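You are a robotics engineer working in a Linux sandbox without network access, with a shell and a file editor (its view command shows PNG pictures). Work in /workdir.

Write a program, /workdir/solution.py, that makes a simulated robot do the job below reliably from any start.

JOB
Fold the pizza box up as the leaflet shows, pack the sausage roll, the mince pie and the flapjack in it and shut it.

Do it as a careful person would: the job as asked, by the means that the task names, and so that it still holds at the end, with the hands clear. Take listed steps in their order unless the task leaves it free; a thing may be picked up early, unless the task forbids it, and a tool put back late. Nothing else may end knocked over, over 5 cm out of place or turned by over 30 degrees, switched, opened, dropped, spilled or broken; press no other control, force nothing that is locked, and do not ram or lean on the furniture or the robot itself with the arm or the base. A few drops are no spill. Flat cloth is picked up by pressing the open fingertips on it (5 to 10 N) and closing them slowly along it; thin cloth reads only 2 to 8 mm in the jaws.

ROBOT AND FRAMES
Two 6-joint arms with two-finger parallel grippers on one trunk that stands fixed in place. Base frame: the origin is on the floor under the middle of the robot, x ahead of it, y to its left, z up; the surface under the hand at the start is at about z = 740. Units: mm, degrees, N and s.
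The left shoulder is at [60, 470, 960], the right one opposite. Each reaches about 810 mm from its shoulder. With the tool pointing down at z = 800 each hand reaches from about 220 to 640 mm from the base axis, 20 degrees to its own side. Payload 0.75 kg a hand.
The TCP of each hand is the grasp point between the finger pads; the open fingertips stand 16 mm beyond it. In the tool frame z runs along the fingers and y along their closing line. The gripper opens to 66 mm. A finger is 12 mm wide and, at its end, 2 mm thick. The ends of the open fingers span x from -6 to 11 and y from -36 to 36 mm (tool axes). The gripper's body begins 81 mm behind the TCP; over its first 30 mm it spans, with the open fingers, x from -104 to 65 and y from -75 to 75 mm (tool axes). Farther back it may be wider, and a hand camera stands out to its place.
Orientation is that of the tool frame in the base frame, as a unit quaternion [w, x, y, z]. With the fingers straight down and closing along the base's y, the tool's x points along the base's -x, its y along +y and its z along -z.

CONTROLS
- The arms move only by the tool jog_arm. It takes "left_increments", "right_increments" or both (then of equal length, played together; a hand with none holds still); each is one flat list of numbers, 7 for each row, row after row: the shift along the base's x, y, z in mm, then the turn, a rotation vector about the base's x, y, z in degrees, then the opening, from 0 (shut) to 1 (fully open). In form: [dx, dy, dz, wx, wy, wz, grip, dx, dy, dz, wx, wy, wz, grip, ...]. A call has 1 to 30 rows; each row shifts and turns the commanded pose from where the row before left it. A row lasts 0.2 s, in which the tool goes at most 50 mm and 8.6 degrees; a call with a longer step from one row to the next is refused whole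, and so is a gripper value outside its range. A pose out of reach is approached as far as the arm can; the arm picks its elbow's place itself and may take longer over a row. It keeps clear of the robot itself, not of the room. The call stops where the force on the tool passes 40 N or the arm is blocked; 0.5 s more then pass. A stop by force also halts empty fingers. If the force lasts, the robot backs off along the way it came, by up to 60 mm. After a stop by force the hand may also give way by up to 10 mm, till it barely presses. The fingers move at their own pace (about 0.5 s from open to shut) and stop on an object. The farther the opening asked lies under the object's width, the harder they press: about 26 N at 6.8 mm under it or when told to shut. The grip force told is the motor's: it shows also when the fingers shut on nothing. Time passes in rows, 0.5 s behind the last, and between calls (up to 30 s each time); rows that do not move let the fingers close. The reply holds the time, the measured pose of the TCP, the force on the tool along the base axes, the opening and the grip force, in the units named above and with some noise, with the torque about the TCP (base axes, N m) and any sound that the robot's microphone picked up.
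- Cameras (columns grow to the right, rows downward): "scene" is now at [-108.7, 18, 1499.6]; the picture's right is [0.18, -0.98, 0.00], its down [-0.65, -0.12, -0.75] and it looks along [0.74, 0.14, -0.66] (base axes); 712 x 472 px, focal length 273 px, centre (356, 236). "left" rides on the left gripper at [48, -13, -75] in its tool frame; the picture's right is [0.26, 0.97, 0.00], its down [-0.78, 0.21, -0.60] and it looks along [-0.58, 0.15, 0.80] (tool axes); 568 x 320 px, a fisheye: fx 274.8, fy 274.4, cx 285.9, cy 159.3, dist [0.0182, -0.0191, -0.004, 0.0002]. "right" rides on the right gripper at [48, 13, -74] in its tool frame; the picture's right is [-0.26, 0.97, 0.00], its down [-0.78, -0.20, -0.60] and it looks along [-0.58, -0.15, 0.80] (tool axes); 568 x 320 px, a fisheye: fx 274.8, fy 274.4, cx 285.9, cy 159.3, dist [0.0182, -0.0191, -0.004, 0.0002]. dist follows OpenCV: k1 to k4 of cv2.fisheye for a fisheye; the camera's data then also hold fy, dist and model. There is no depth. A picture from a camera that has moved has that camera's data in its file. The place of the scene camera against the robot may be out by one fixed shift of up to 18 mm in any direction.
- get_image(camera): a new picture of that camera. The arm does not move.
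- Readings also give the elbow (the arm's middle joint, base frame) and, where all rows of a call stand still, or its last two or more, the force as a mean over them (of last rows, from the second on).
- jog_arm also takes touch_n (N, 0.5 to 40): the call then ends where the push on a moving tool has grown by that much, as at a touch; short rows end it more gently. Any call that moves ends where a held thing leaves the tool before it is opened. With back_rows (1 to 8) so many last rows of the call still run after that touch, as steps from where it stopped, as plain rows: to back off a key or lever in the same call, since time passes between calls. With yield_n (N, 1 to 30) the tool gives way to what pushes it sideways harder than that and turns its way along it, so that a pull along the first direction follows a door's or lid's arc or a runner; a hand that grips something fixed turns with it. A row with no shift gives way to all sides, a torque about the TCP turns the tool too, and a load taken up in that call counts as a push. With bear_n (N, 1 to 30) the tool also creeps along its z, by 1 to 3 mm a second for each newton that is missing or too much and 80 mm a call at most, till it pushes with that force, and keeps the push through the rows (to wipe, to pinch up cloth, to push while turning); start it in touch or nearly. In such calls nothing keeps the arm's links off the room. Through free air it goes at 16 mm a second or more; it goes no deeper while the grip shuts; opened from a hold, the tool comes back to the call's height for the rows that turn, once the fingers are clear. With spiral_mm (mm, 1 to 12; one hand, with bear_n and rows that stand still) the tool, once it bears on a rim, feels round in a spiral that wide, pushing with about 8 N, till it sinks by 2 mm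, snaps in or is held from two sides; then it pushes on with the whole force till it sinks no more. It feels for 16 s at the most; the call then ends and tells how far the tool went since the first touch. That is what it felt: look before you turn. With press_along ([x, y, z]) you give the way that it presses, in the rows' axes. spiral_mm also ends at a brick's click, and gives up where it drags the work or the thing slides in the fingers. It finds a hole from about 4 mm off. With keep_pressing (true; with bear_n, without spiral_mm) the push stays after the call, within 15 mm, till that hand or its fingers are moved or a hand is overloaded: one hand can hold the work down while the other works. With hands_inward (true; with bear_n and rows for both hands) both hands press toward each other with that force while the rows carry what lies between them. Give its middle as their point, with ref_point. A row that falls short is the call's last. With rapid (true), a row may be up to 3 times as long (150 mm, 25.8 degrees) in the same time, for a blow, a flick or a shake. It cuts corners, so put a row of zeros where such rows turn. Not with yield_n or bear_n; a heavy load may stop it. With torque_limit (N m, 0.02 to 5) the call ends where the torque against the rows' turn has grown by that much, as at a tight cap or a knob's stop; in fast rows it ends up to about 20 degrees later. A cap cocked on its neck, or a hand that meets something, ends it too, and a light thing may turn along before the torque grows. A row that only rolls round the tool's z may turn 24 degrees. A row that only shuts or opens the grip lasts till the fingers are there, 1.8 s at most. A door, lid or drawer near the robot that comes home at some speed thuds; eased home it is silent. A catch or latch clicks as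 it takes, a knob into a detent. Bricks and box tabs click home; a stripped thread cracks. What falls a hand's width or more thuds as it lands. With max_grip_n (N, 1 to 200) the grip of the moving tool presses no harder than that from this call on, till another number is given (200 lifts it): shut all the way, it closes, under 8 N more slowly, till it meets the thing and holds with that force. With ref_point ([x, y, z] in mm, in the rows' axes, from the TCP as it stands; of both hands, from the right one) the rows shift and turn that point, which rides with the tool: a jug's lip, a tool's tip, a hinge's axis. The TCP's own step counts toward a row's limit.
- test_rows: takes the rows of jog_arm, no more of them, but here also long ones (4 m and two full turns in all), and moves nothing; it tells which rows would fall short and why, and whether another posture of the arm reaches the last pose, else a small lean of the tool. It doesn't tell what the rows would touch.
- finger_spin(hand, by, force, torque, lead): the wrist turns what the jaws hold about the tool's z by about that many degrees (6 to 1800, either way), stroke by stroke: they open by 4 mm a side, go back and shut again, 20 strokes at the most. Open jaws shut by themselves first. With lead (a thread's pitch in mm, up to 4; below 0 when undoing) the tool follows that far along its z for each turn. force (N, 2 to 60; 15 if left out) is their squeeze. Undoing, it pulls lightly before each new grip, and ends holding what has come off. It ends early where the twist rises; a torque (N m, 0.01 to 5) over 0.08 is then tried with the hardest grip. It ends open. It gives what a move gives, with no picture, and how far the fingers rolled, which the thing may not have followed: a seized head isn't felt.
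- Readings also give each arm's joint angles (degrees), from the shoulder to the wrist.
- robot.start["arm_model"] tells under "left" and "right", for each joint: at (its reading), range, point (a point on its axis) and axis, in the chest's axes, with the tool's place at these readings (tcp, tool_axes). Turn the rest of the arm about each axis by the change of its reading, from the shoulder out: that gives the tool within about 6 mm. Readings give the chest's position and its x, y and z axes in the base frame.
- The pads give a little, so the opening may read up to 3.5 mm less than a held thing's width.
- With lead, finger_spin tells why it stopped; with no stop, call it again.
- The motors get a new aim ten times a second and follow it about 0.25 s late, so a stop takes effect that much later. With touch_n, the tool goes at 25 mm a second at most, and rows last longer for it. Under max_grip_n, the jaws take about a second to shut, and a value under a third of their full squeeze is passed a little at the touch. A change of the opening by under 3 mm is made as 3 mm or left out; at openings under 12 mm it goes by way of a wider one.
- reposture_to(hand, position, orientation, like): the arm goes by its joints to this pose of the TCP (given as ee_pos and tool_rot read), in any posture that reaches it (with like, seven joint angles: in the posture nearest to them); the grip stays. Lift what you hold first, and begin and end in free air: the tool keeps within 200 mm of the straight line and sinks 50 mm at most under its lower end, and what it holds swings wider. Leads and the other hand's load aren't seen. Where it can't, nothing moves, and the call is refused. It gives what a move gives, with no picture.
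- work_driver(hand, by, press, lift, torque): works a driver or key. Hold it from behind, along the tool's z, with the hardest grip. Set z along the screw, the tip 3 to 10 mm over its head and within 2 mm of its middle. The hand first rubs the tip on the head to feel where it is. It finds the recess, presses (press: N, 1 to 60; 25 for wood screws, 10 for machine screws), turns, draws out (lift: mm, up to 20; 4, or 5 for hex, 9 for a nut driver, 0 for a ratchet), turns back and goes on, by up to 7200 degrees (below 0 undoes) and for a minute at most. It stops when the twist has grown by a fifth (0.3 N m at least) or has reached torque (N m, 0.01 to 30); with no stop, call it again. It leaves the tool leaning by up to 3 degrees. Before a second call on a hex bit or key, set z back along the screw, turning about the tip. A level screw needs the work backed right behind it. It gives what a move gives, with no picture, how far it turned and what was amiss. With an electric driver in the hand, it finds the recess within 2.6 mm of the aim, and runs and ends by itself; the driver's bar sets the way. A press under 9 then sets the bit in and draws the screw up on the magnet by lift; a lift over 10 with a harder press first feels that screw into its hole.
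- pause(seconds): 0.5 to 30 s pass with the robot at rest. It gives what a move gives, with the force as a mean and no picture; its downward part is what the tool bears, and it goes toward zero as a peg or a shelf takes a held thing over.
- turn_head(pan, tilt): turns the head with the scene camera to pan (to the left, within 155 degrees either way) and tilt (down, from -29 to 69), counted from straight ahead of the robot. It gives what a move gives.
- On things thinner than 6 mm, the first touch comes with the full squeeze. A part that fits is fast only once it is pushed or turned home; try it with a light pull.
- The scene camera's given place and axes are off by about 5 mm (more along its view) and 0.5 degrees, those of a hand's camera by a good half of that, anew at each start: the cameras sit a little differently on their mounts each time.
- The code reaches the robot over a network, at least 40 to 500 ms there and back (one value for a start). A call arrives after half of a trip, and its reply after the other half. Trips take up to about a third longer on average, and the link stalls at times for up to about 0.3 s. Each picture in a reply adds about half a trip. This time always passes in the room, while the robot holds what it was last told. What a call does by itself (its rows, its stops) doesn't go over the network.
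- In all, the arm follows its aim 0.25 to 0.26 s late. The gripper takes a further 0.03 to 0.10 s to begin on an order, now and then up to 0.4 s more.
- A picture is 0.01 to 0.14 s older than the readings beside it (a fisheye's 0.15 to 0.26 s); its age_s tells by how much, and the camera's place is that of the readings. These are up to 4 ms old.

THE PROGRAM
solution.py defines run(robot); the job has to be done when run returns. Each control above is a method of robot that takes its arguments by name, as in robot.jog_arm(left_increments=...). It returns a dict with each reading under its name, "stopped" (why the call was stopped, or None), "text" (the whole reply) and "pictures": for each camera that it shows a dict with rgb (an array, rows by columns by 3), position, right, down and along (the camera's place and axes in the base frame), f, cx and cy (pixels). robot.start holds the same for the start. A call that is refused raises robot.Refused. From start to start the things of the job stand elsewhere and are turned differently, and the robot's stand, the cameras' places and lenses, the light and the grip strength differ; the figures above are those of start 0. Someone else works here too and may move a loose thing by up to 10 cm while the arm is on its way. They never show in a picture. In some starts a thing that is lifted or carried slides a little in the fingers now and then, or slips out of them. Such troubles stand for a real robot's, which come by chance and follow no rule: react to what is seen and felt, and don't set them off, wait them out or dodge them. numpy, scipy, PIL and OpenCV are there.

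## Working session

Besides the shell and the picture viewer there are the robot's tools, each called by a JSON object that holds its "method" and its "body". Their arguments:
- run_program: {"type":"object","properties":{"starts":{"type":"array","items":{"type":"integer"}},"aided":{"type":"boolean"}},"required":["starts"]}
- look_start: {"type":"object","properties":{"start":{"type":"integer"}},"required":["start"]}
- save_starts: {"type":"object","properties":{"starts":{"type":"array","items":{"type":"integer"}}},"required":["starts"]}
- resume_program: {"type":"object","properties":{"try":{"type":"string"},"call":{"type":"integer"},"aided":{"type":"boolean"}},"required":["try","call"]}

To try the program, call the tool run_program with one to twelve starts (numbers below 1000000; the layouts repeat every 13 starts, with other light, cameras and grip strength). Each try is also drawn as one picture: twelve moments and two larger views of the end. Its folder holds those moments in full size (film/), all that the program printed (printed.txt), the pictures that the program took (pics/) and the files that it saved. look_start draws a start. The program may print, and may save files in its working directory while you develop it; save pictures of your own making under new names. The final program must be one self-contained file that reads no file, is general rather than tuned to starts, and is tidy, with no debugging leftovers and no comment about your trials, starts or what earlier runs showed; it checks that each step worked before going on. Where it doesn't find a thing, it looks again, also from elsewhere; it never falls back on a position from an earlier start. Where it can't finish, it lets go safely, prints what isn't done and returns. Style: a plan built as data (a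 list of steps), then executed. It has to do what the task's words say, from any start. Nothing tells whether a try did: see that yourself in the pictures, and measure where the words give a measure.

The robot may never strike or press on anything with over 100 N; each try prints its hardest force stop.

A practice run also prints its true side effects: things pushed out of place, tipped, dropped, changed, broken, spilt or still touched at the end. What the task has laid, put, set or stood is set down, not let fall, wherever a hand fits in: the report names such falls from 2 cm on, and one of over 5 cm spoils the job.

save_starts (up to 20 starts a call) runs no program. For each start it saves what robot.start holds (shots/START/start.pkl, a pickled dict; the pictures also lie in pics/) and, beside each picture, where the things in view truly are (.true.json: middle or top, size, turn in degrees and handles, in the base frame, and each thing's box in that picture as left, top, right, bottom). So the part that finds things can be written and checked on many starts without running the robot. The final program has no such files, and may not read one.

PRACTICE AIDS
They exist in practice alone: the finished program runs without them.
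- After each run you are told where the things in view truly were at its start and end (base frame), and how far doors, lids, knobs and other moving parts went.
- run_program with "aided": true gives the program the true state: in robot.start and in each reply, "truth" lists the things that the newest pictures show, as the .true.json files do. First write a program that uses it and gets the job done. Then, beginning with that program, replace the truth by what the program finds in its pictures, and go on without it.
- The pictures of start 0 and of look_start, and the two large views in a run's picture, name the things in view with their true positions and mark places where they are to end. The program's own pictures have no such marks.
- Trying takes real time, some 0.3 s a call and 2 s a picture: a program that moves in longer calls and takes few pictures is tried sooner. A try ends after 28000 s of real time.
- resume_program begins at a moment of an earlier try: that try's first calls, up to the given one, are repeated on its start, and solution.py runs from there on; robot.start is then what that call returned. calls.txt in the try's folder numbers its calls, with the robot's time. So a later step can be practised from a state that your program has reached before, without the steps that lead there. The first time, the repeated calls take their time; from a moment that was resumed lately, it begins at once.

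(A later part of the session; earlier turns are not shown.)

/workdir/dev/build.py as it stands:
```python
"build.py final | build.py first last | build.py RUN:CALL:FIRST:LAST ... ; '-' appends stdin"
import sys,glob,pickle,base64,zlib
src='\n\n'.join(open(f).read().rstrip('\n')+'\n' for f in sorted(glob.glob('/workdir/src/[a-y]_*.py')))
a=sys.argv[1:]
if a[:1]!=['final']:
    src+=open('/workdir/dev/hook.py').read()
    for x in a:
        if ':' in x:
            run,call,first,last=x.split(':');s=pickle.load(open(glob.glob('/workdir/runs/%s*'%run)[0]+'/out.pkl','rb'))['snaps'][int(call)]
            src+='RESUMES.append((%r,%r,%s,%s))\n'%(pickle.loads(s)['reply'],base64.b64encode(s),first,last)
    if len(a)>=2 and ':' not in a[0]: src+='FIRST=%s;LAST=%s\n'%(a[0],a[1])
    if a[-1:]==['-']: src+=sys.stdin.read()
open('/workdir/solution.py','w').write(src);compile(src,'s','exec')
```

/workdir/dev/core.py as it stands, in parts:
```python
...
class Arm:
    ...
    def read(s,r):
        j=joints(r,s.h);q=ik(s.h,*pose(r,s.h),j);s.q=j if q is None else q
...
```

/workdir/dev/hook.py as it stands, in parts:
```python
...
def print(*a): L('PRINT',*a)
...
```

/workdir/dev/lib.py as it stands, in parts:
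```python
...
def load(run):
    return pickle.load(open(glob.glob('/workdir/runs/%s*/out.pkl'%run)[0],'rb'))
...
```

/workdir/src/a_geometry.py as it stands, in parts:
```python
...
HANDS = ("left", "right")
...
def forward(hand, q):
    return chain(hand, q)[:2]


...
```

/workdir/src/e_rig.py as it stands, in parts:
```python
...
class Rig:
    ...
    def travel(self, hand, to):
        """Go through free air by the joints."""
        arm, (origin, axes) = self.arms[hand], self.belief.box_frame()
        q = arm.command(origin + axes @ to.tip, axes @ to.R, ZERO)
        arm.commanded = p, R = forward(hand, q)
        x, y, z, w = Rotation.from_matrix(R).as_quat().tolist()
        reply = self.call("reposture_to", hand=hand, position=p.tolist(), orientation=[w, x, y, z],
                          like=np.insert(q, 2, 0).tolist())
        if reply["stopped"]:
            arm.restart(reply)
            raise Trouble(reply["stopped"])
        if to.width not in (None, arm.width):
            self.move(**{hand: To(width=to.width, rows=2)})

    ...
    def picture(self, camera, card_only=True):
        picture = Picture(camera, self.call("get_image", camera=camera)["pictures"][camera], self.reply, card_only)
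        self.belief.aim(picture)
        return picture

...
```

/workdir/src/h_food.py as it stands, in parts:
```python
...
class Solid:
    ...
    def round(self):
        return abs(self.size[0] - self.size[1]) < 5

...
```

View /workdir/pics/m.png

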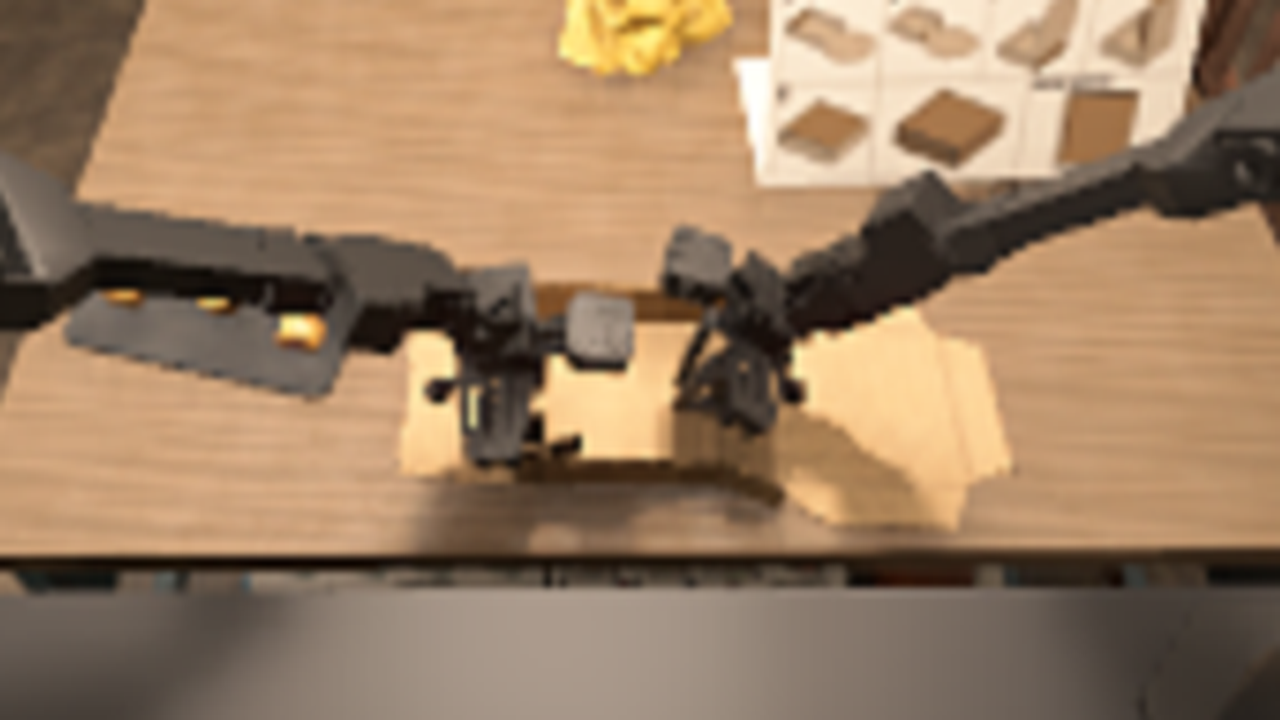

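```bash
cd /workdir; awk '$2>660 && $2<800' runs/070_start28/calls.txt | sed 's/ s / /; s/reposture_to/R/; s/jog_arm/J/; s/get_image/I/; s/pause/P/' | tr '\n' ';'; echo; echo; awk '$2>40 && $2<330' runs/070_start33/calls.txt | sed 's/ s / /; s/reposture_to/R/; s/jog_arm/J/; s/get_image/I/; s/pause/P/' | tr '\n' ';'; python dev/build.py 0 11
```

```text
323 661.1 R;324 662.6 J;325 664.0 P;326 664.3 I;327 664.6 I;328 665.0 I;329 667.6 R;330 669.0 J;331 670.4 J;332 672.0 R;333 673.6 J;334 676.1 J;335 677.9 J;336 680.4 J;337 683.8 J;338 687.2 J;339 690.2 J;340 691.7 R;341 693.1 J;342 694.5 R;343 696.0 J;344 697.3 P;345 697.6 I;346 697.9 I;347 698.2 I;348 700.1 R;349 702.0 J;350 704.6 J;351 705.9 R;352 707.5 J;353 709.8 J;354 713.4 J;355 715.5 J;356 717.7 J;357 719.2 R;358 720.7 J;359 722.0 R;360 723.6 J;361 725.0 P;362 725.2 I;363 725.5 I;364 726.0 I;365 728.0 R;366 729.2 J;367 730.5 J;368 732.1 R;369 733.6 J;370 736.2 J;371 738.1 J;372 743.7 J;373 746.0 J;374 747.5 R;375 749.1 J;376 750.6 R;377 751.9 J;378 753.3 P;379 753.5 I;380 753.8 I;381 754.1 I;382 756.3 R;383 757.9 J;384 760.2 J;385 762.3 R;386 767.8 J;387 770.2 J;388 772.3 J;389 774.5 R;390 776.2 R;391 777.6 J;392 778.9 P;393 779.2 I;394 779.5 I;395 779.9 I;396 782.2 R;397 783.6 J;398 785.9 J;399 787.7 R;400 789.1 J;401 794.2 J;402 796.6 J;403 798.3 J;

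38 40.8 R;39 42.0 R;40 43.2 P;41 43.2 I;42 43.3 I;43 43.4 I;44 45.6 R;45 46.6 turn_head;46 47.8 P;47 47.8 I;48 51.0 R;49 52.4 J;50 54.5 J;51 55.7 R;52 56.9 J;53 59.0 J;54 62.4 J;55 64.4 J;56 66.4 J;57 67.6 R;58 68.9 J;59 70.1 R;60 71.4 J;61 72.6 P;62 72.6 I;63 72.7 I;64 72.8 I;65 74.2 R;66 76.7 J;67 77.4 J;68 78.2 J;69 78.9 J;70 79.7 J;71 81.3 J;72 83.7 J;73 87.3 J;74 88.3 R;75 89.4 R;76 90.6 P;77 90.6 I;78 90.7 I;79 90.8 I;80 92.7 R;81 93.9 J;82 96.1 J;83 97.2 R;84 98.6 J;85 100.7 J;86 104.1 J;87 106.1 J;88 108.0 J;89 109.4 R;90 110.8 J;91 111.9 R;92 113.2 J;93 114.4 P;94 114.5 I;95 114.5 I;96 114.6 I;97 116.0 R;98 118.4 J;99 119.2 J;100 119.9 J;101 120.7 J;102 122.2 J;103 124.2 J;104 127.6 J;105 128.6 R;106 129.7 R;107 130.9 P;108 130.9 I;109 131.0 I;110 131.1 I;111 132.9 R;112 134.4 J;113 136.6 J;114 138.0 R;115 139.3 J;116 142.5 J;117 145.3 J;118 146.7 R;119 147.7 J;120 149.0 R;121 150.2 P;122 150.2 I;123 150.3 I;124 150.4 I;125 154.0 R;126 155.2 J;127 157.4 J;128 158.8 R;129 160.2 J;130 163.6 J;131 166.3 J;132 167.8 R;133 168.9 J;134 170.2 R;135 171.4 P;136 171.4 I;137 171.5 I;138 171.6 I;139 174.9 R;140 176.3 J;141 178.4 J;142 179.7 R;143 181.0 J;144 183.4 J;145 186.8 J;146 188.7 J;147 190.7 J;148 192.1 R;149 193.2 J;150 194.3 R;151 195.8 J;152 197.0 P;153 197.1 I;154 197.2 I;155 197.3 I;156 198.7 R;157 201.2 J;158 202.1 J;159 202.8 J;160 203.6 J;161 205.2 J;162 207.2 J;163 210.6 J;164 211.7 R;165 212.8 R;166 213.9 P;167 214.0 I;168 214.1 I;169 214.2 I;170 216.0 R;171 217.2 J;172 219.4 J;173 220.5 R;174 221.9 J;175 224.1 J;176 227.5 J;177 229.4 J;178 231.4 J;179 232.8 R;180 234.1 J;181 235.2 R;182 236.4 J;183 237.6 P;184 237.7 I;185 237.8 I;186 237.9 I;187 239.6 R;188 240.9 J;189 243.1 J;190 244.6 R;191 247.1 J;192 251.7 J;193 252.5 J;194 256.5 P;195 257.3 J;196 261.4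 P;197 262.1 J;198 266.2 P;199 266.9 J;200 271.0 P;201 271.8 J;202 275.8 P;203 276.6 J;204 280.6 P;205 281.4 J;206 285.4 P;207 286.2 J;208 290.2 P;209 291.0 J;210 295.1 P;211 298.0 J;212 300.2 J;213 301.7 R;214 303.0 J;215 304.4 R;216 305.5 P;217 305.6 I;218 305.7 I;219 305.7 I;220 308.8 R;221 310.2 J;222 312.3 J;223 313.5 R;224 314.7 J;225 316.9 J;226 320.2 J;227 322.2 J;228 324.2 J;229 325.5 R;230 326.9 J;231 328.0 R;232 329.4 J;
```

{"method": "run_program", "body": {"starts": [28,30,33], "aided": true}}

```text
start 28: the program ran to its end; ended at 781 s after 396 calls; force stops 1, the hardest at 55 N; side effects: none; picture: runs/071_start28/film.png
truly, at the start (base frame, mm): pizza box middle [429.0, -110.0, 742.0], turned -159.0 degrees; sausage roll middle [474.0, 226.0, 759.0], turned -10.0 degrees; pizza box inside top [430.0, -112.0, 743.0], turned -159.0 degrees; mince pie middle [495.0, 308.0, 759.0], turned -14.0 degrees; flapjack middle [516.0, 391.0, 757.0], turned -19.0 degrees; pizza box right front ear middle [292.0, -42.0, 742.0], turned to 0.0 degrees (shut 90.0, open 0.0); pizza box front wall middle [391.0, -8.0, 742.0], turned to -0.0 degrees (shut 90.0, open 0.0); pizza box wall top middle [381.0, 16.0, 742.0], turned to 0.0 degrees (shut 90.0, open 0.0); pizza box right side middle [331.0, -147.0, 742.0], turned to -0.0 degrees (shut 90.0, open 0.0); pizza box inner wall middle [373.0, 40.0, 742.0], turned to 0.0 degrees (shut 90.0, open 0.0); slate board middle [495.0, 308.0, 744.0], turned -14.0 degrees; pizza box left front ear middle [487.0, 31.0, 742.0], turned to 0.0 degrees (shut 90.0, open 0.0); pizza box right back ear middle [370.0, -248.0, 742.0], turned to -0.0 degrees (shut 90.0, open 0.0); pizza box left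 side middle [526.0, -74.0, 742.0], turned to -0.0 degrees (shut 90.0, open 0.0); pizza box back wall middle [467.0, -212.0, 742.0], turned to -0.0 degrees (shut 90.0, open 0.0); pizza box left back ear middle [564.0, -175.0, 742.0], turned to -0.0 degrees (shut 90.0, open 0.0)
truly, at the end (base frame, mm): pizza box middle [393.0, -55.0, 742.0], turned 178.0 degrees; sausage roll middle [474.0, 226.0, 759.0], turned -10.0 degrees; pizza box inside top [393.0, -57.0, 743.0], turned 178.0 degrees; mince pie middle [495.0, 308.0, 759.0], turned -14.0 degrees; flapjack middle [516.0, 391.0, 757.0], turned -19.0 degrees; pizza box inner wall middle [397.0, 85.0, 793.0], turned to 1.4 degrees (shut 90.0, open 0.0); pizza box wall top middle [396.0, 67.0, 775.0], turned to 1.4 degrees (shut 90.0, open 0.0); pizza box front wall middle [396.0, 48.0, 757.0], turned to 42.8 degrees (shut 90.0, open 0.0); pizza box lid middle [386.0, -268.0, 742.0], turned to -0.0 degrees (shut 90.0, open 0.0); pizza box back wall middle [389.0, -164.0, 742.0], turned to 0.0 degrees (shut 90.0, open 0.0); pizza box left back ear middle [480.0, -165.0, 763.0], turned to -13.2 degrees (shut 90.0, open 0.0); pizza box right back ear middle [302.0, -160.0, 764.0], turned to -11.7 degrees (shut 90.0, open 0.0); pizza box left front ear middle [452.0, 28.0, 768.0], turned to 87.4 degrees (shut 90.0, open 0.0); pizza box right front ear middle [341.0, 29.0, 765.0], turned to 90.9 degrees (shut 90.0, open 0.0); pizza box left lid wing middle [481.0, -274.0, 742.0], turned to 1.2 degrees (shut 90.0, open 0.0); pizza box right lid wing middle [292.0, -268.0, 742.0], turned to 0.1 degrees (shut 90.0, open 0.0)
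truly, parts that move: pizza box right front ear turns from 90 (shut) to 0 (open) degrees: 0 at the start, -31.1 to 152.6 on the way, 90.9 at the end; pizza box front wall turns from 90 (shut) to 0 (open) degrees: -0 at the start, -0 to 89.8 on the way, 42.8 at the end; pizza box wall top turns from 90 (shut) to 0 (open) degrees: 0 at the start, 0 to 6.8 on the way, 1.4 at the end; pizza box right side turns from 90 (shut) to 0 (open) degrees: -0 at the start, -0 to 147.3 on the way, 88.2 at the end; pizza box inner wall turns from 90 (shut) to 0 (open) degrees: 0 at the start, 0 to 5.7 on the way, 1.4 at the end; pizza box left front ear turns from 90 (shut) to 0 (open) degrees: 0 at the start, -27.9 to 146.2 on the way, 87.4 at the end; pizza box right back ear turns from 90 (shut) to 0 (open) degrees: -0 at the start, -31.1 to -0 on the way, -11.7 at the end; pizza box left side turns from 90 (shut) to 0 (open) degrees: -0 at the start, -0 to 146.5 on the way, 81.8 at the end
1 1 1 1 2 1 2 1 1 2 1

start 30: the program ran to its end; ended at 631 s after 310 calls; force stops 1, the hardest at 40 N; side effects: none; picture: runs/071_start30/film.png
truly, at the start (base frame, mm): pizza box middle [397.0, -61.0, 742.0], turned 180.0 degrees; sausage roll middle [317.0, 378.0, 759.0], turned -167.0 degrees; pizza box inside top [397.0, -63.0, 743.0], turned 180.0 degrees; mince pie middle [330.0, 294.0, 759.0], turned -171.0 degrees; flapjack middle [343.0, 210.0, 757.0], turned -176.0 degrees; pizza box right side middle [293.0, -61.0, 742.0], turned to -0.0 degrees (shut 90.0, open 0.0); pizza box right front ear middle [294.0, 51.0, 742.0], turned to 0.0 degrees (shut 90.0, open 0.0); pizza box front wall middle [398.0, 48.0, 742.0], turned to -0.0 degrees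 (shut 90.0, open 0.0); pizza box wall top middle [398.0, 74.0, 742.0], turned to 0.0 degrees (shut 90.0, open 0.0); pizza box inner wall middle [398.0, 99.0, 742.0], turned to 0.0 degrees (shut 90.0, open 0.0); pizza box right back ear middle [293.0, -169.0, 742.0], turned to -0.0 degrees (shut 90.0, open 0.0); pizza box back wall middle [397.0, -171.0, 742.0], turned to -0.0 degrees (shut 90.0, open 0.0); pizza box left side middle [502.0, -62.0, 742.0], turned to -0.0 degrees (shut 90.0, open 0.0); pizza box left front ear middle [502.0, 50.0, 742.0], turned to 0.0 degrees (shut 90.0, open 0.0); slate board middle [330.0, 294.0, 744.0], turned -171.0 degrees; pizza box left back ear middle [501.0, -171.0, 742.0], turned to -0.0 degrees (shut 90.0, open 0.0)
truly, at the end (base frame, mm): pizza box middle [392.0, -55.0, 742.0], turned 179.0 degrees; sausage roll middle [317.0, 378.0, 759.0], turned -167.0 degrees; pizza box inside top [392.0, -57.0, 743.0], turned 179.0 degrees; mince pie middle [330.0, 294.0, 759.0], turned -171.0 degrees; flapjack middle [343.0, 210.0, 757.0], turned -176.0 degrees; pizza box inner wall middle [396.0, 84.0, 793.0], turned to 1.4 degrees (shut 90.0, open 0.0); pizza box wall top middle [395.0, 67.0, 775.0], turned to 1.4 degrees (shut 90.0, open 0.0); pizza box front wall middle [395.0, 48.0, 757.0], turned to 43.4 degrees (shut 90.0, open 0.0); pizza box lid middle [387.0, -268.0, 742.0], turned to -0.0 degrees (shut 90.0, open 0.0); pizza box back wall middle [390.0, -164.0, 742.0], turned to 0.0 degrees (shut 90.0, open 0.0); pizza box left back ear middle [481.0, -165.0, 763.0], turned to -14.9 degrees (shut 90.0, open 0.0); pizza box right back ear middle [298.0, -159.0, 764.0], turned to -25.0 degrees (shut 90.0, open 0.0);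 pizza box left front ear middle [451.0, 28.0, 768.0], turned to 86.9 degrees (shut 90.0, open 0.0); pizza box right front ear middle [341.0, 28.0, 764.0], turned to 92.8 degrees (shut 90.0, open 0.0); pizza box left lid wing middle [482.0, -273.0, 742.0], turned to 1.3 degrees (shut 90.0, open 0.0); pizza box right lid wing middle [293.0, -269.0, 742.0], turned to 0.0 degrees (shut 90.0, open 0.0)
truly, parts that move: pizza box right side turns from 90 (shut) to 0 (open) degrees: -0 at the start, -0 to 151.2 on the way, 89.9 at the end; pizza box right front ear turns from 90 (shut) to 0 (open) degrees: 0 at the start, -47.4 to 155.7 on the way, 92.8 at the end; pizza box front wall turns from 90 (shut) to 0 (open) degrees: -0 at the start, -0 to 90.7 on the way, 43.4 at the end; pizza box wall top turns from 90 (shut) to 0 (open) degrees: 0 at the start, 0 to 7.8 on the way, 1.4 at the end; pizza box inner wall turns from 90 (shut) to 0 (open) degrees: 0 at the start, 0 to 5.9 on the way, 1.4 at the end; pizza box right back ear turns from 90 (shut) to 0 (open) degrees: -0 at the start, -47.4 to -0 on the way, -25 at the end; pizza box back wall turns from 90 (shut) to 0 (open) degrees: -0 at the start, -1.8 to 0.7 on the way, 0 at the end; pizza box left side turns from 90 (shut) to 0 (open) degrees: -0 at the start, -0 to 147.4 on the way, 81.1 at the end
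1 1 1 1 2 1 2 1 1 1 1

start 33: the program ran to its end; ended at 538 s after 293 calls; force stops 0; side effects: none; picture: runs/071_start33/film.png
truly, at the start (base frame, mm): pizza box middle [468.0, -74.0, 742.0], turned -173.0 degrees; sausage roll middle [401.0, 244.0, 759.0], turned -16.0 degrees; pizza box inside top [468.0, -76.0, 743.0], turned -173.0 degrees; mince pie middle [431.0, 324.0, 759.0], turned -20.0 degrees; flapjack middle [460.0, 404.0, 757.0], turned -25.0 degrees; slate board middle [431.0, 324.0, 744.0], turned -20.0 degrees; pizza box right front ear middle [351.0, 24.0, 742.0], turned to -0.0 degrees (shut 90.0, open 0.0); pizza box right side middle [365.0, -87.0, 742.0], turned to -0.0 degrees (shut 90.0, open 0.0); pizza box front wall middle [454.0, 35.0, 742.0], turned to -0.0 degrees (shut 90.0, open 0.0); pizza box wall top middle [451.0, 60.0, 742.0], turned to 0.0 degrees (shut 90.0, open 0.0); pizza box inner wall middle [448.0, 86.0, 742.0], turned to 0.0 degrees (shut 90.0, open 0.0); pizza box right back ear middle [378.0, -195.0, 742.0], turned to -0.0 degrees (shut 90.0, open 0.0); pizza box back wall middle [482.0, -182.0, 742.0], turned to -0.0 degrees (shut 90.0, open 0.0); pizza box left front ear middle [557.0, 50.0, 742.0], turned to -0.0 degrees (shut 90.0, open 0.0); pizza box left side middle [571.0, -61.0, 742.0], turned to -0.0 degrees (shut 90.0, open 0.0); pizza box right lid wing middle [401.0, -300.0, 741.0], turned to 0.0 degrees (shut 90.0, open 0.0)
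truly, at the end (base frame, mm): pizza box middle [379.0, -52.0, 742.0], turned 178.0 degrees; sausage roll middle [401.0, 244.0, 759.0], turned -16.0 degrees; pizza box inside top [379.0, -53.0, 743.0], turned 178.0 degrees; mince pie middle [431.0, 324.0, 759.0], turned -20.0 degrees; flapjack middle [460.0, 404.0, 757.0], turned -25.0 degrees; pizza box inner wall middle [384.0, 89.0, 792.0], turned to 1.4 degrees (shut 90.0, open 0.0); pizza box wall top middle [383.0, 71.0, 774.0], turned to 1.4 degrees (shut 90.0, open 0.0); pizza box lid middle [372.0, -265.0, 741.0], turned to 0.0 degrees (shut 90.0, open 0.0); pizza box back wall middle [376.0, -161.0, 741.0], turned to -0.0 degrees (shut 90.0, open 0.0); pizza box front wall middle [382.0, 52.0, 757.0], turned to 42.4 degrees (shut 90.0, open 0.0); pizza box right back ear middle [286.0, -156.0, 764.0], turned to -18.6 degrees (shut 90.0, open 0.0); pizza box left back ear middle [466.0, -163.0, 763.0], turned to -12.5 degrees (shut 90.0, open 0.0); pizza box left front ear middle [438.0, 31.0, 768.0], turned to 87.2 degrees (shut 90.0, open 0.0); pizza box right front ear middle [328.0, 33.0, 764.0], turned to 89.8 degrees (shut 90.0, open 0.0); pizza box right lid wing middle [278.0, -265.0, 742.0], turned to 0.1 degrees (shut 90.0, open 0.0); pizza box left lid wing middle [467.0, -271.0, 742.0], turned to 1.3 degrees (shut 90.0, open 0.0)
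truly, parts that move: pizza box right front ear turns from 90 (shut) to 0 (open) degrees: -0 at the start, -37.4 to 150.2 on the way, 89.8 at the end; pizza box right side turns from 90 (shut) to 0 (open) degrees: -0 at the start, -0 to 148.6 on the way, 89 at the end; pizza box front wall turns from 90 (shut) to 0 (open) degrees: -0 at the start, -0 to 90.2 on the way, 42.4 at the end; pizza box wall top turns from 90 (shut) to 0 (open) degrees: 0 at the start, 0 to 7.1 on the way, 1.4 at the end; pizza box inner wall turns from 90 (shut) to 0 (open) degrees: 0 at the start, 0 to 6 on the way, 1.4 at the end; pizza box right back ear turns from 90 (shut) to 0 (open) degrees: -0 at the start, -37.4 to 0.1 on the way, -18.6 at the end; pizza box back wall turns from 90 (shut) to 0 (open) degrees: -0 at the start, -1.7 to 0.4 on the way, -0 at the end; pizza box left front ear turns from 90 (shut) to 0 (open) degrees: -0 at the start, -26.9 to 146 on the way, 87.2 at the end
1 1 1 1 2 1 1 1 1 1 1
```

```bash
cd /workdir; cat dev/s.sh; bash dev/s.sh 071_start28 "start the front wall" "fold the front wall up" | cut -c1-220; echo ------; bash dev/s.sh 071_start30 "start the front wall" "fold the front wall up" | cut -c1-220; echo -----; bash dev/s.sh 071_start30 "prise the near" "start the far" | cut -c1-200
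```

```text
#!/bin/bash
# s.sh RUN_START [from-step-regex [to-step-regex]]
f=$(ls -d /workdir/runs/$1* | head -1)/log.txt
if [ -z "$2" ]; then grep -E "^==|LOOK|PRINT|INSPECT|stopped|Trace|Error" $f | cut -c1-150; else sed -n "/^== .*$2/,/^== .*${3:-end}/p" $f | cut -c1-170; fi
== #329 start the front wall's crease t=664.5
#332 tip_over<tip_front r (-82,-46,18) e(0,-1,-2) F(-1,-3,3) w43.7  
#335 land<tip_over l (0,83,7) e(0,-1,2) F(-5,6,26) w4.2  
#336 tip_over<tip_front r (-82,-47,17) e(-0,-2,-3) F(1,-0,4) w1.9  
  #337 stopped in row 6 (right hand): the held thing left the tool; the commanded pose is now the measured one
  #338 stopped in row 12 (right hand): the force on the tool passed its limit at 55 N (the readings are from after the stop); the commanded pose is now the measured one
#338 tip_over<tip_front r (-81,-31,42) e(0,0,0) F(-2,1,-3) w40.3 b(5,5,0,0) ns=59 nbe=-8
PRINT start the front wall's crease: stopped in row 12 (right hand): the force on the tool passed its limit at 55 N (the readings are from after the stop); the commanded 
#339 let_go l (16,69,162) e(15,-14,32) F(-1,-1,-6) w23.9 b(15,9,2,0) ns=70 nbe=-12
#340 let_go r (-75,-32,133) e(5,-2,3) F(1,0,-6) w22.8 b(15,9,2,0) 
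#348 LOOK look<look ok 72%/66%/1205 [398. -40.   0.] d [-5.1 -0.   0.1] fr=-0/-0
#351 land<drag_blan l (-3,14,5) e(-3,-1,0) F(-1,-1,16) w20.1  
#354 land<drag_blan r (-2,-256,3) e(-2,-1,-2) F(-0,-0,8) w19.8  
#355 drag_blan<bring l (-16,0,5) e(2,0,0) F(1,9,15) w19.8 b(-12,-12,-1,0) 
#355 drag_blan<bring r (-23,-271,3) e(-5,-1,-2) F(7,5,6) w19.8 b(-12,-12,-1,0) 
#365 LOOK look<bring ok 72%/64%/1176 [386. -53.  -1.] d [-5.  0.  0.] 
#368 tip_over<tip_front r (-82,-44,20) e(0,1,0) F(0,0,3) w43.7  
#371 land<tip_over l (-0,83,7) e(-0,-1,2) F(-5,5,24) w4.2  
#372 tip_over<tip_front r (-83,-44,19) e(-1,1,-1) F(0,-0,3) w1.9  ns=90
#373 tip_over<tip_front r (-82,-45,100) e(0,0,-0) F(0,1,-6) w44.5  fs=82 ffe=76
#374 lift<tip_over fr=9
#382 LOOK look<look ok 71%/58%/1158 [387. -54.  -1.] d [-4.2 -0.2 -0.1] fr=8/9
== #382 fold the front wall up t=753.6
------
== #279 start the front wall's crease t=576.1
#282 tip_over<tip_front r (-82,-43,22) e(0,2,2) F(2,1,2) w43.8  
#285 land<tip_over l (-0,83,7) e(-0,-1,2) F(-6,9,30) w3.8  
#286 tip_over<tip_front r (-82,-45,19) e(-0,-0,-1) F(-1,-3,4) w1.8  
#287 tip_over<tip_front r (-82,-45,100) e(0,0,-0) F(-0,2,-7) w43.8  fs=81 ffe=75
#288 lift<tip_over fr=9
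#296 LOOK look<look ok 81%/79%/1158 [384. -53.  -1.] d [-6.7  3.5 -0.3] fr=9/9
== #296 fold the front wall up t=604.6
-----
== #47 prise the near side up t=55.2
#49 land<prise_sid r (-100,-44,3) e(-2,1,-1) F(2,1,23) w65.8  
#50 prise_sid<counted r (-100,-45,3) e(-2,0,-1) F(-1,-2,18) w65.5  
#51 prise_sid<counted r (-100,-45,2) e(-2,-0,-1) F(-1,-0,18) w65.5  
#52 prise_sid<counted r (-100,-46,2) e(-2,-1,-2) F(-4,-5,20) w66.1  
#53 prise_sid<counted r (-98,-46,2) e(-3,-1,-1) F(-7,-8,26) w59.8  
  #54 stopped in row 7 (right hand): the force on the tool passed its limit at 40 N (the readings are from after the stop); the commanded pose is now the measured one
#54 prise_sid<counted r (-96,-46,16) e(0,0,0) F(6,4,3) w48.3  ns=13
PRINT prise the near side up: stopped in row 7 (right hand): the force on the tool passed its limit at 40 N (the readings are from after the stop); the commanded pose is 
#55 let_go l (-144,498,228) e(1,-0,-1) F(1,0,-4) w66.1  
#56 let_go r (-97,-47,129) e(-1,-2,-1) F(0,-1,-5) w65.8 b(9,2,-0,0) 
#62 LOOK look<look ok 82%/80%/979 [398. -56.  -1.] d [-7.6  3.   0.2] ns=12/13
== #62 fold the near side t=76.8
#65 land<press_bas l (22,54,9) e(2,-1,3) F(-10,9,25) w20.3  
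#67 fold_side<counted r (-92,-46,16) e(-4,-1,-1) F(-6,-8,2) w66.1  
#68 play<fold_side r (-26,-45,31) e(1,-0,1) F(-7,-4,9) w66.1 b(6,-2,3,0) ns=134
#68 play<fold_side l (24,53,9) e(4,-2,3) F(-1,2,21) w19.6 b(6,-2,3,0) 
#69 play<fold_side r (-26,-45,31) e(1,-0,0) F(-7,-4,9) w66.1 b(6,-2,3,0) 
#69 play<fold_side l (24,53,9) e(4,-2,3) F(1,2,22) w19.6 b(6,-2,3,0) 
#71 play<fold_side r (-25,-45,31) e(2,-0,0) F(-5,-5,10) w66.1 b(6,-2,3,0) 
#71 play<fold_side l (24,53,9) e(4,-2,3) F(5,0,23) w19.6 b(6,-2,3,0) 
#73 play<fold_side r (-24,-45,30) e(2,-0,-0) F(-5,-4,9) w66.1 b(6,-2,3,0) ns=136 nfe=-4 nbe=-4
#73 play<fold_side l (24,53,9) e(4,-2,3) F(-0,2,22) w19.6 b(6,-2,3,0) 
#75 play<fold_side r (-24,-45,30) e(2,-0,-0) F(-4,-2,7) w66.1 b(6,-2,3,0) 
#75 play<fold_side l (24,53,9) e(4,-2,3) F(1,2,22) w19.6 b(6,-2,3,0) 
#77 play<fold_side r (-24,-45,30) e(2,-0,-0) F(-4,-3,8) w66.1 b(6,-2,3,0) 
#77 play<fold_side l (24,53,9) e(4,-2,3) F(-1,2,23) w19.6 b(6,-2,3,0) 
#79 play<fold_side r (-24,-45,30) e(2,-0,-0) F(-4,-1,6) w66.1 b(7,-2,4,0) 
#79 play<fold_side l (24,54,9) e(4,-1,3) F(-1,2,23) w19.6 b(7,-2,4,0) 
#81 play<fold_side r (-24,-45,31) e(2,-0,0) F(-3,-1,6) w65.8 b(7,-2,4,0) 
#81 play<fold_side l (24,53,9) e(4,-2,3) F(4,0,22) w19.6 b(7,-2,4,0) 
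#83 play<fold_side r (-24,-45,31) e(2,-0,0) F(-4,-3,7) w66.1 b(7,-2,4,0) 
#83 play<fold_side l (24,54,9) e(4,-1,3) F(-0,1,22) w19.6 b(7,-2,4,0) 
#85 play<fold_side r (-24,-45,31) e(3,-0,0) F(-4,-2,5) w66.1 b(7,-2,4,0) 
#85 play<fold_side l (24,54,9) e(4,-1,3) F(-3,4,23) w19.6 b(7,-2,4,0) 
#87 play<fold_side r (-80,-46,117) e(0,-1,0) F(2,1,-6) w65.8 b(7,-2,4,0) ns=81 nfe=-1 nbe=-1
#87 play<fold_side l (24,54,9) e(4,-1,3) F(-0,1,22) w19.6 b(7,-2,4,0) 
#95 LOOK look<look ok 84%/83%/1005 [405. -58.   3.] d [-6.8  3.3 -0.2] ns=78/~81 nfe=-1/-1 nbe=-1/-1
#98 land<press_bas l (19,54,9) e(-1,-1,3) F(-5,8,25) w20.3  
#100 fold_side<counted r (-89,-45,17) e(-1,-0,0) F(-4,-5,3) w65.8  
#101 play<fold_side r (-24,-49,32) e(2,-4,2) F(-12,-10,18) w66.1  ns=144 nfe=-20 nbe=-20
#101 play<fold_side l (19,54,9) e(-1,-1,3) F(-4,10,26) w20.3  
#102 play<fold_side r (-23,-49,31) e(3,-4,1) F(-11,-8,16) w66.1  ns=147 nfe=-28 nbe=-28
#102 play<fold_side l (19,54,9) e(-1,-1,3) F(-4,9,26) w20.3  
#104 play<fold_side r (-23,-49,30) e(3,-4,0) F(-8,-7,14) w66.1  ns=150 nfe=-40 nbe=-40
#104 play<fold_side l (19,54,9) e(-1,-1,3) F(-3,8,27) w20.3  
#106 play<fold_side r (-22,-49,30) e(4,-4,-0) F(-7,-7,11) w66.1  nfe=-46 nbe=-46
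#106 play<fold_side l (20,54,9) e(-0,-1,3) F(-8,11,26) w20.3  
#108 play<fold_side r (-22,-49,29) e(4,-4,-0) F(-9,-7,10) w66.1  
#108 play<fold_side l (20,54,9) e(-0,-1,3) F(-5,10,27) w20.3  
#110 play<fold_side r (-21,-49,29) e(4,-4,-0) F(-7,-7,9) w66.1  
#110 play<fold_side l (20,54,9) e(-0,-1,3) F(-7,11,27) w20.3  
#112 play<fold_side r (-21,-49,29) e(5,-4,-0) F(-5,-6,8) w66.1  
#112 play<fold_side l (20,53,9) e(0,-2,3) F(-5,11,29) w20.3  
#114 play<fold_side r (-21,-49,29) e(5,-4,-0) F(-5,-6,9) w66.1  
#114 play<fold_side l (20,54,9) e(0,-1,3) F(-6,9,28) w20.3  
#116 play<fold_side r (-21,-49,29) e(5,-4,-0) F(-6,-7,7) w66.1  
#116 play<fold_side l (20,53,9) e(0,-2,3) F(-7,10,27) w20.3  
#118 play<fold_side r (-21,-49,29) e(5,-4,-0) F(-5,-7,8) w66.1  
#118 play<fold_side l (21,53,9) e(1,-2,3) F(-7,9,25) w20.3  
#120 play<fold_side r (-80,-45,117) e(-0,-0,-0) F(1,0,-6) w65.8  ns=90 nfe=-25 nbe=-25
#120 play<fold_side l (21,53,9) e(1,-2,3) F(-7,10,28) w19.9  
#128 LOOK look<look ok 81%/81%/957 [408. -59.   3.] d [-7.3  2.5 -0. ] ns=87/~90 nfe=-25/-25 nbe=-26/-25
== #128 start the far side's crease t=224.2
```

```bash
cd /workdir; bash dev/s.sh 071_start33 "calibrate" "start the far" | cut -c1-200
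```

```text
== #7 calibrate the arms on it t=8.1
#37 LOOK calibrate<counted ok 84%/84%/1098 [476. -75.   7.] d [ 7.9 -0.9  0.4] 
#37 LOOK calibrate<counted ok 81%/78%/966 [467. -81.   6.] d [-0.6 -6.8 -0.6] 
#43 LOOK look<look ok 85%/85%/950 [468. -81.   6.] d [-0.3 -7.2 -0.6] 
== #43 find the board with the bakes t=43.7
== #47 prise the near side up t=48.4
#50 land<drag_blan l (-0,15,6) e(-0,-0,1) F(-4,7,15) w20.1  
#53 land<drag_blan r (-1,-257,3) e(-1,-2,-2) F(5,0,10) w19.8  
#54 drag_blan<bring l (-83,47,6) e(-8,0,1) F(8,-8,5) w20.5 b(-72,17,-4,0) 
#54 drag_blan<bring r (-110,-220,4) e(-5,1,-1) F(7,-0,6) w20.9 b(-72,17,-4,0) 
#64 LOOK look<bring ok 83%/83%/950 [395. -62.   2.] d [-0.6 -5.1 -0.8] 
#66 land<prise_sid r (-100,-45,3) e(-2,0,-0) F(1,0,28) w65.4  
#67 prise_sid<counted r (-100,-45,3) e(-2,0,-1) F(-1,-2,21) w65.4  
#68 prise_sid<counted r (-100,-45,2) e(-1,0,-1) F(-2,-1,20) w65.4  
#69 prise_sid<counted r (-100,-45,2) e(-2,-0,-1) F(-5,-5,21) w65.7  
#70 prise_sid<counted r (-97,-46,2) e(-1,-1,-1) F(-4,-5,24) w55.5  
#71 prise_sid<counted r (-90,-45,14) e(-2,-0,-5) F(-6,-4,22) w39.1  ns=14
#72 prise_sid<counted r (-108,-44,64) e(0,1,0) F(6,7,-3) w66.1 b(6,3,0,0) 
#78 LOOK look<look ok 83%/83%/981 [401. -60.   2.] d [-1.1 -6.1 -0.8] ns=11/14
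== #78 fold the near side t=90.8
#81 land<press_bas l (22,56,7) e(2,1,1) F(-4,6,25) w20.1  
#83 fold_side<counted r (-89,-45,16) e(-1,-0,-1) F(-3,-4,2) w66.1  
#84 play<fold_side r (-25,-46,31) e(1,-1,1) F(-7,-4,10) w66.1 b(3,-2,2,0) ns=134
#84 play<fold_side l (23,55,7) e(3,0,1) F(-1,4,22) w20.1 b(3,-2,2,0) 
#85 play<fold_side r (-25,-46,31) e(2,-1,0) F(-7,-6,10) w66.1 b(3,-2,2,0) 
#85 play<fold_side l (23,55,7) e(3,0,1) F(-1,5,23) w20.1 b(3,-2,2,0) 
#87 play<fold_side r (-24,-46,31) e(2,-1,0) F(-8,-6,8) w66.1 b(3,-2,2,0) nfe=-3 nbe=-3
#87 play<fold_side l (23,55,7) e(3,0,1) F(-1,5,23) w20.1 b(3,-2,2,0) 
#89 play<fold_side r (-24,-46,31) e(2,-1,-0) F(-6,-5,8) w66.1 b(3,-3,2,0) 
#89 play<fold_side l (23,55,7) e(3,0,1) F(-1,4,23) w20.1 b(3,-3,2,0) 
#91 play<fold_side r (-24,-46,30) e(3,-1,-0) F(-5,-3,8) w66.1 b(3,-3,2,0) 
#91 play<fold_side l (23,55,7) e(3,0,1) F(0,5,24) w20.1 b(3,-3,2,0) 
#93 play<fold_side r (-24,-46,30) e(3,-1,-0) F(-2,-0,7) w66.1 b(4,-3,2,0) 
#93 play<fold_side l (23,55,7) e(3,0,1) F(-0,4,23) w20.1 b(4,-3,2,0) 
#95 play<fold_side r (-24,-46,30) e(3,-1,-0) F(-6,-4,7) w66.1 b(4,-3,2,0) 
#95 play<fold_side l (23,55,7) e(3,0,1) F(-2,5,24) w20.1 b(4,-3,2,0) 
#97 play<fold_side r (-24,-46,30) e(3,-1,-0) F(-7,-5,6) w66.1 b(4,-3,2,0) 
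#97 play<fold_side l (23,55,7) e(3,0,1) F(-5,7,25) w20.1 b(4,-3,2,0) 
#99 play<fold_side r (-23,-46,30) e(3,-1,-0) F(-4,-5,6) w66.1 b(4,-3,2,0) 
#99 play<fold_side l (23,55,7) e(3,0,1) F(1,5,25) w20.1 b(4,-3,2,0) 
#101 play<fold_side r (-23,-46,30) e(3,-1,-0) F(-2,-1,8) w66.1 b(4,-3,2,0) ns=137
#101 play<fold_side l (23,55,7) e(3,0,1) F(-3,5,23) w20.1 b(4,-3,2,0) 
#103 play<fold_side r (-80,-44,117) e(0,1,0) F(0,1,-6) w66.1 b(4,-3,3,0) ns=82
#103 play<fold_side l (23,55,7) e(3,-0,1) F(-0,1,20) w20.1 b(4,-3,3,0) 
#111 LOOK look<look ok 83%/82%/999 [406. -63.   5.] d [-0.3 -6.5 -1.2] ns=77/~82 nfe=0/-1 nbe=0/-1
#114 land<drag_blan l (-2,15,4) e(-2,0,-1) F(0,1,17) w20.1  
#117 land<drag_blan r (-2,-256,3) e(-2,-1,-2) F(4,-0,12) w20.1  
#118 drag_blan<bring l (-2,27,4) e(-2,5,-1) F(3,-9,5) w19.8 b(-2,9,-4,0) 
#118 drag_blan<bring r (-29,-243,4) e(-7,3,-1) F(9,1,4) w20.5 b(-2,9,-4,0) 
#128 LOOK look<bring ok 82%/82%/985 [404. -53.   1.] d [-0.  -5.8 -1. ] 
#131 land<press_bas l (20,55,7) e(-0,-0,1) F(-3,5,24) w20.1  
#133 fold_side<counted r (-88,-46,16) e(-0,-1,-1) F(-4,-5,4) w66.1  
#134 play<fold_side r (-22,-50,33) e(4,-5,3) F(-9,-10,17) w66.1  ns=143 nfe=-17 nbe=-17
#134 play<fold_side l (20,55,7) e(-0,-0,1) F(-1,6,25) w20.1  
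#135 play<fold_side r (-22,-50,31) e(4,-5,2) F(-10,-10,15) w66.1  ns=146 nfe=-24 nbe=-24
#135 play<fold_side l (20,55,7) e(-0,-0,1) F(-1,7,25) w20.1  
#137 play<fold_side r (-20,-50,30) e(5,-5,1) F(-7,-9,14) w66.1  nfe=-32 nbe=-31
#137 play<fold_side l (20,55,7) e(0,-0,1) F(-4,8,25) w20.1  
#139 play<fold_side r (-20,-50,30) e(6,-5,0) F(-8,-9,11) w66.1  ns=148 nfe=-35 nbe=-35
#139 play<fold_side l (20,55,7) e(0,-0,1) F(-0,5,25) w20.1  
#141 play<fold_side r (-20,-50,30) e(6,-5,0) F(-5,-7,12) w66.1  
#141 play<fold_side l (20,55,7) e(0,-0,1) F(-5,8,25) w20.1  
#143 play<fold_side r (-20,-50,30) e(6,-5,1) F(-6,-9,12) w66.1  
#143 play<fold_side l (20,55,7) e(0,-0,1) F(-5,7,26) w20.1  
#145 play<fold_side r (-20,-50,30) e(6,-5,1) F(-4,-6,9) w66.1  nfe=-37 nbe=-37
#145 play<fold_side l (21,55,7) e(1,-0,1) F(-3,7,26) w20.1  
#147 play<fold_side r (-20,-50,30) e(6,-5,0) F(-3,-6,11) w66.1  
#147 play<fold_side l (21,55,7) e(1,-0,1) F(-2,5,27) w20.1  
#149 play<fold_side r (-20,-50,30) e(6,-5,0) F(-3,-5,11) w66.1  
#149 play<fold_side l (21,55,7) e(1,-0,1) F(-2,7,26) w20.1  
#151 play<fold_side r (-20,-50,30) e(6,-5,1) F(-3,-6,9) w66.1  
#151 play<fold_side l (21,55,7) e(1,-0,1) F(-3,7,26) w20.1  
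#153 play<fold_side r (-80,-45,118) e(0,-0,0) F(2,3,-4) w66.1  ns=89 nfe=-19 nbe=-19
#153 play<fold_side l (21,55,7) e(1,-0,1) F(-6,7,23) w20.1  
#161 LOOK look<look ok 83%/80%/934 [406. -54.   1.] d [-0.3 -5.7 -0.9] ns=85/~89 nfe=-18/-19 nbe=-19/-19
== #161 start the far side's crease t=252.7
```

```bash
cd /workdir; for f in runs/*/log.txt; do grep -A1 "left the tool" $f | grep -v "^--" | cut -c1-130 | sed "s|^|$(basename $(dirname $f)) |"; done | sed 's/the held thing left the tool; the commanded pose is now the measured one/LOST/' | tail -60
```

```text
062_start2   #260 stopped in row 9 (left hand): LOST
062_start2 #261 lock_fron<counted l (-2,77,15) e(-2,0,-1) F(-6,10,-1) w25.8  to=97 in=58 ns=91 fs=90 nfe=90 ffe=90
065_start6   #251 stopped in row 9 (left hand): LOST
065_start6 #252 lock_fron<counted l (1,77,12) e(1,-0,0) F(-8,11,1) w25.5  fr=89 to=53 in=103 ns=87 fs=87 nfe=89 ffe=89
067_start6   #464 stopped in row 9 (left hand): LOST
067_start6 #465 lock_fron<counted l (3,74,13) e(3,-3,1) F(-1,3,1) w27.0 b(3,-3,-1,0) fr=88 to=96 in=58 fs=90
071_start28   #337 stopped in row 6 (right hand): LOST
071_start28   #338 stopped in row 12 (right hand): the force on the tool passed its limit at 55 N (the readings are from after the stop); the 
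```

```bash
cd /workdir; python - <<'E'
exec(open('dev/lib.py').read())
o=pickle.load(open('runs/071_start28/out.pkl','rb'))
for m in o['moves']:
    if 335<=m['n']<=340:
        print(m['n'],m['c'],*[(h,forward(h,m[h]['q'])[0].round(),m[h]['cmd'][0].round(),m[h]['F']) for h in HANDS])
E
cat dev/lib.py | head -40
```

```text
335 jog_arm ('left', array([393.,  42., 764.]), array([383.,  51., 742.]), [-4.5, 6.6, 26.5]) ('right', array([ 300., -101.,  770.]), array([301., -97., 776.]), [-0.9, -1.6, 2.5])
336 jog_arm ('left', array([393.,  42., 764.]), array([383.,  51., 742.]), [-3.4, 6.0, 26.5]) ('right', array([ 300., -101.,  770.]), array([301., -97., 776.]), [0.9, -0.3, 3.9])
337 jog_arm ('left', array([393.,  42., 765.]), array([383.,  51., 742.]), [1.3, -0.7, 4.5]) ('right', array([303., -61., 838.]), array([307., -93., 870.]), [-0.9, -0.8, 0.3])
338 jog_arm ('left', array([393.,  42., 765.]), array([383.,  51., 742.]), [0.1, 0.5, -0.4]) ('right', array([302., -84., 796.]), array([307., -93., 870.]), [-1.7, 0.6, -3.3])
339 jog_arm ('left', array([405.,  27., 921.]), array([394.,  34., 913.]), [-0.6, -0.6, -5.8]) ('right', array([304., -83., 800.]), array([306., -80., 806.]), [-0.5, 0.6, -0.5])
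340 jog_arm ('left', array([404.,  26., 923.]), array([394.,  34., 913.]), [0.4, -0.8, -3.8]) ('right', array([309., -84., 888.]), array([308., -77., 902.]), [0.6, 0.4, -5.8])
import sys,pickle,glob,time
sys.path.insert(0,'/workdir/dev')
for _f in sorted(glob.glob('/workdir/src/[a-y]_*.py')): exec(compile(open(_f).read(),_f,'exec'))
import dv
np.set_printoptions(precision=2,suppress=True,linewidth=190)
def overlay(b,pic,state=None,scale=1):
    state=b.state if state is None else state
    px,n,J=b.predict(pic,state);im=np.ascontiguousarray(pic.data['rgb']).copy()
    im=cv2.resize(im,None,fx=scale,fy=scale,interpolation=cv2.INTER_CUBIC)
    use=pic.sample(pic.clear,px[:,None])[:,0]>.99
    if use.any():
        off,st=pic.edges(px[use],n[use],3);h=(st*np.exp(-.5*(off/.9)**2)).sum(1)>.15
        for p,g in zip(px[use],h):
            x,y=np.round((p+.5)*scale-.5).astype(int);im[y:y+1,x:x+1]=(0,160,0) if g else (0,0,255)
            if scale>1: im[y:y+2,x:x+2]=(0,160,0) if g else (0,0,255)
    if pic.camera=='scene':
        u,v=(pic.project(b.box_frame(state)[0]+[0,-50,30])*scale).astype(int);H,W=320*scale//2,568*scale//2
        im=cv2.resize(np.pad(im,((H,H),(W,W),(0,0)))[v+H//2:v+H//2+H,u+W//2:u+W//2+W],(568*scale,320*scale),interpolation=cv2.INTER_NEAREST)
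        return im
    return im[::-1,::-1]
def show(ims,cols=2,s=1):
    from PIL import Image
    ims=list(ims)
    while len(ims)%cols: ims.append(0*ims[0])
    m=Image.fromarray(np.vstack([np.hstack(ims[i:i+cols]) for i in range(0,len(ims),cols)]));m.resize((int(m.width*s),int(m.height*s)),Image.LANCZOS).save('/workdir/pics/m.png')

def load(run):
    return pickle.load(open(glob.glob('/workdir/runs/%s*/out.pkl'%run)[0],'rb'))
def mkpic(rec,card_only=True):
    return Picture(rec['cam'],dict(rec['data'],rgb=cv2.imdecode(rec['png'],1)),rec['reply'],card_only)
def relook(run,n):
    d=load(run);l=[l for l in d['looks'] if l['n']==n][-1];pics=[mkpic(r) for r in d['pics'] if r['n'] in l['pics']]
    b=Belief();b.state,b.covariance=l['pre'][0].copy(),l['pre'][1].copy();return b,pics,l
```

```bash
cd /workdir; cat > solution.py <<'E'
def run(robot):
    s = robot.start
    print(s["text"])
    print([ (t["name"], t["centre"], t.get("yaw"), t.get("now")) for t in s.get("truth", []) if t["name"] in ("pizza box", "pizza box right side")])
E
```

```text
(no output)
```

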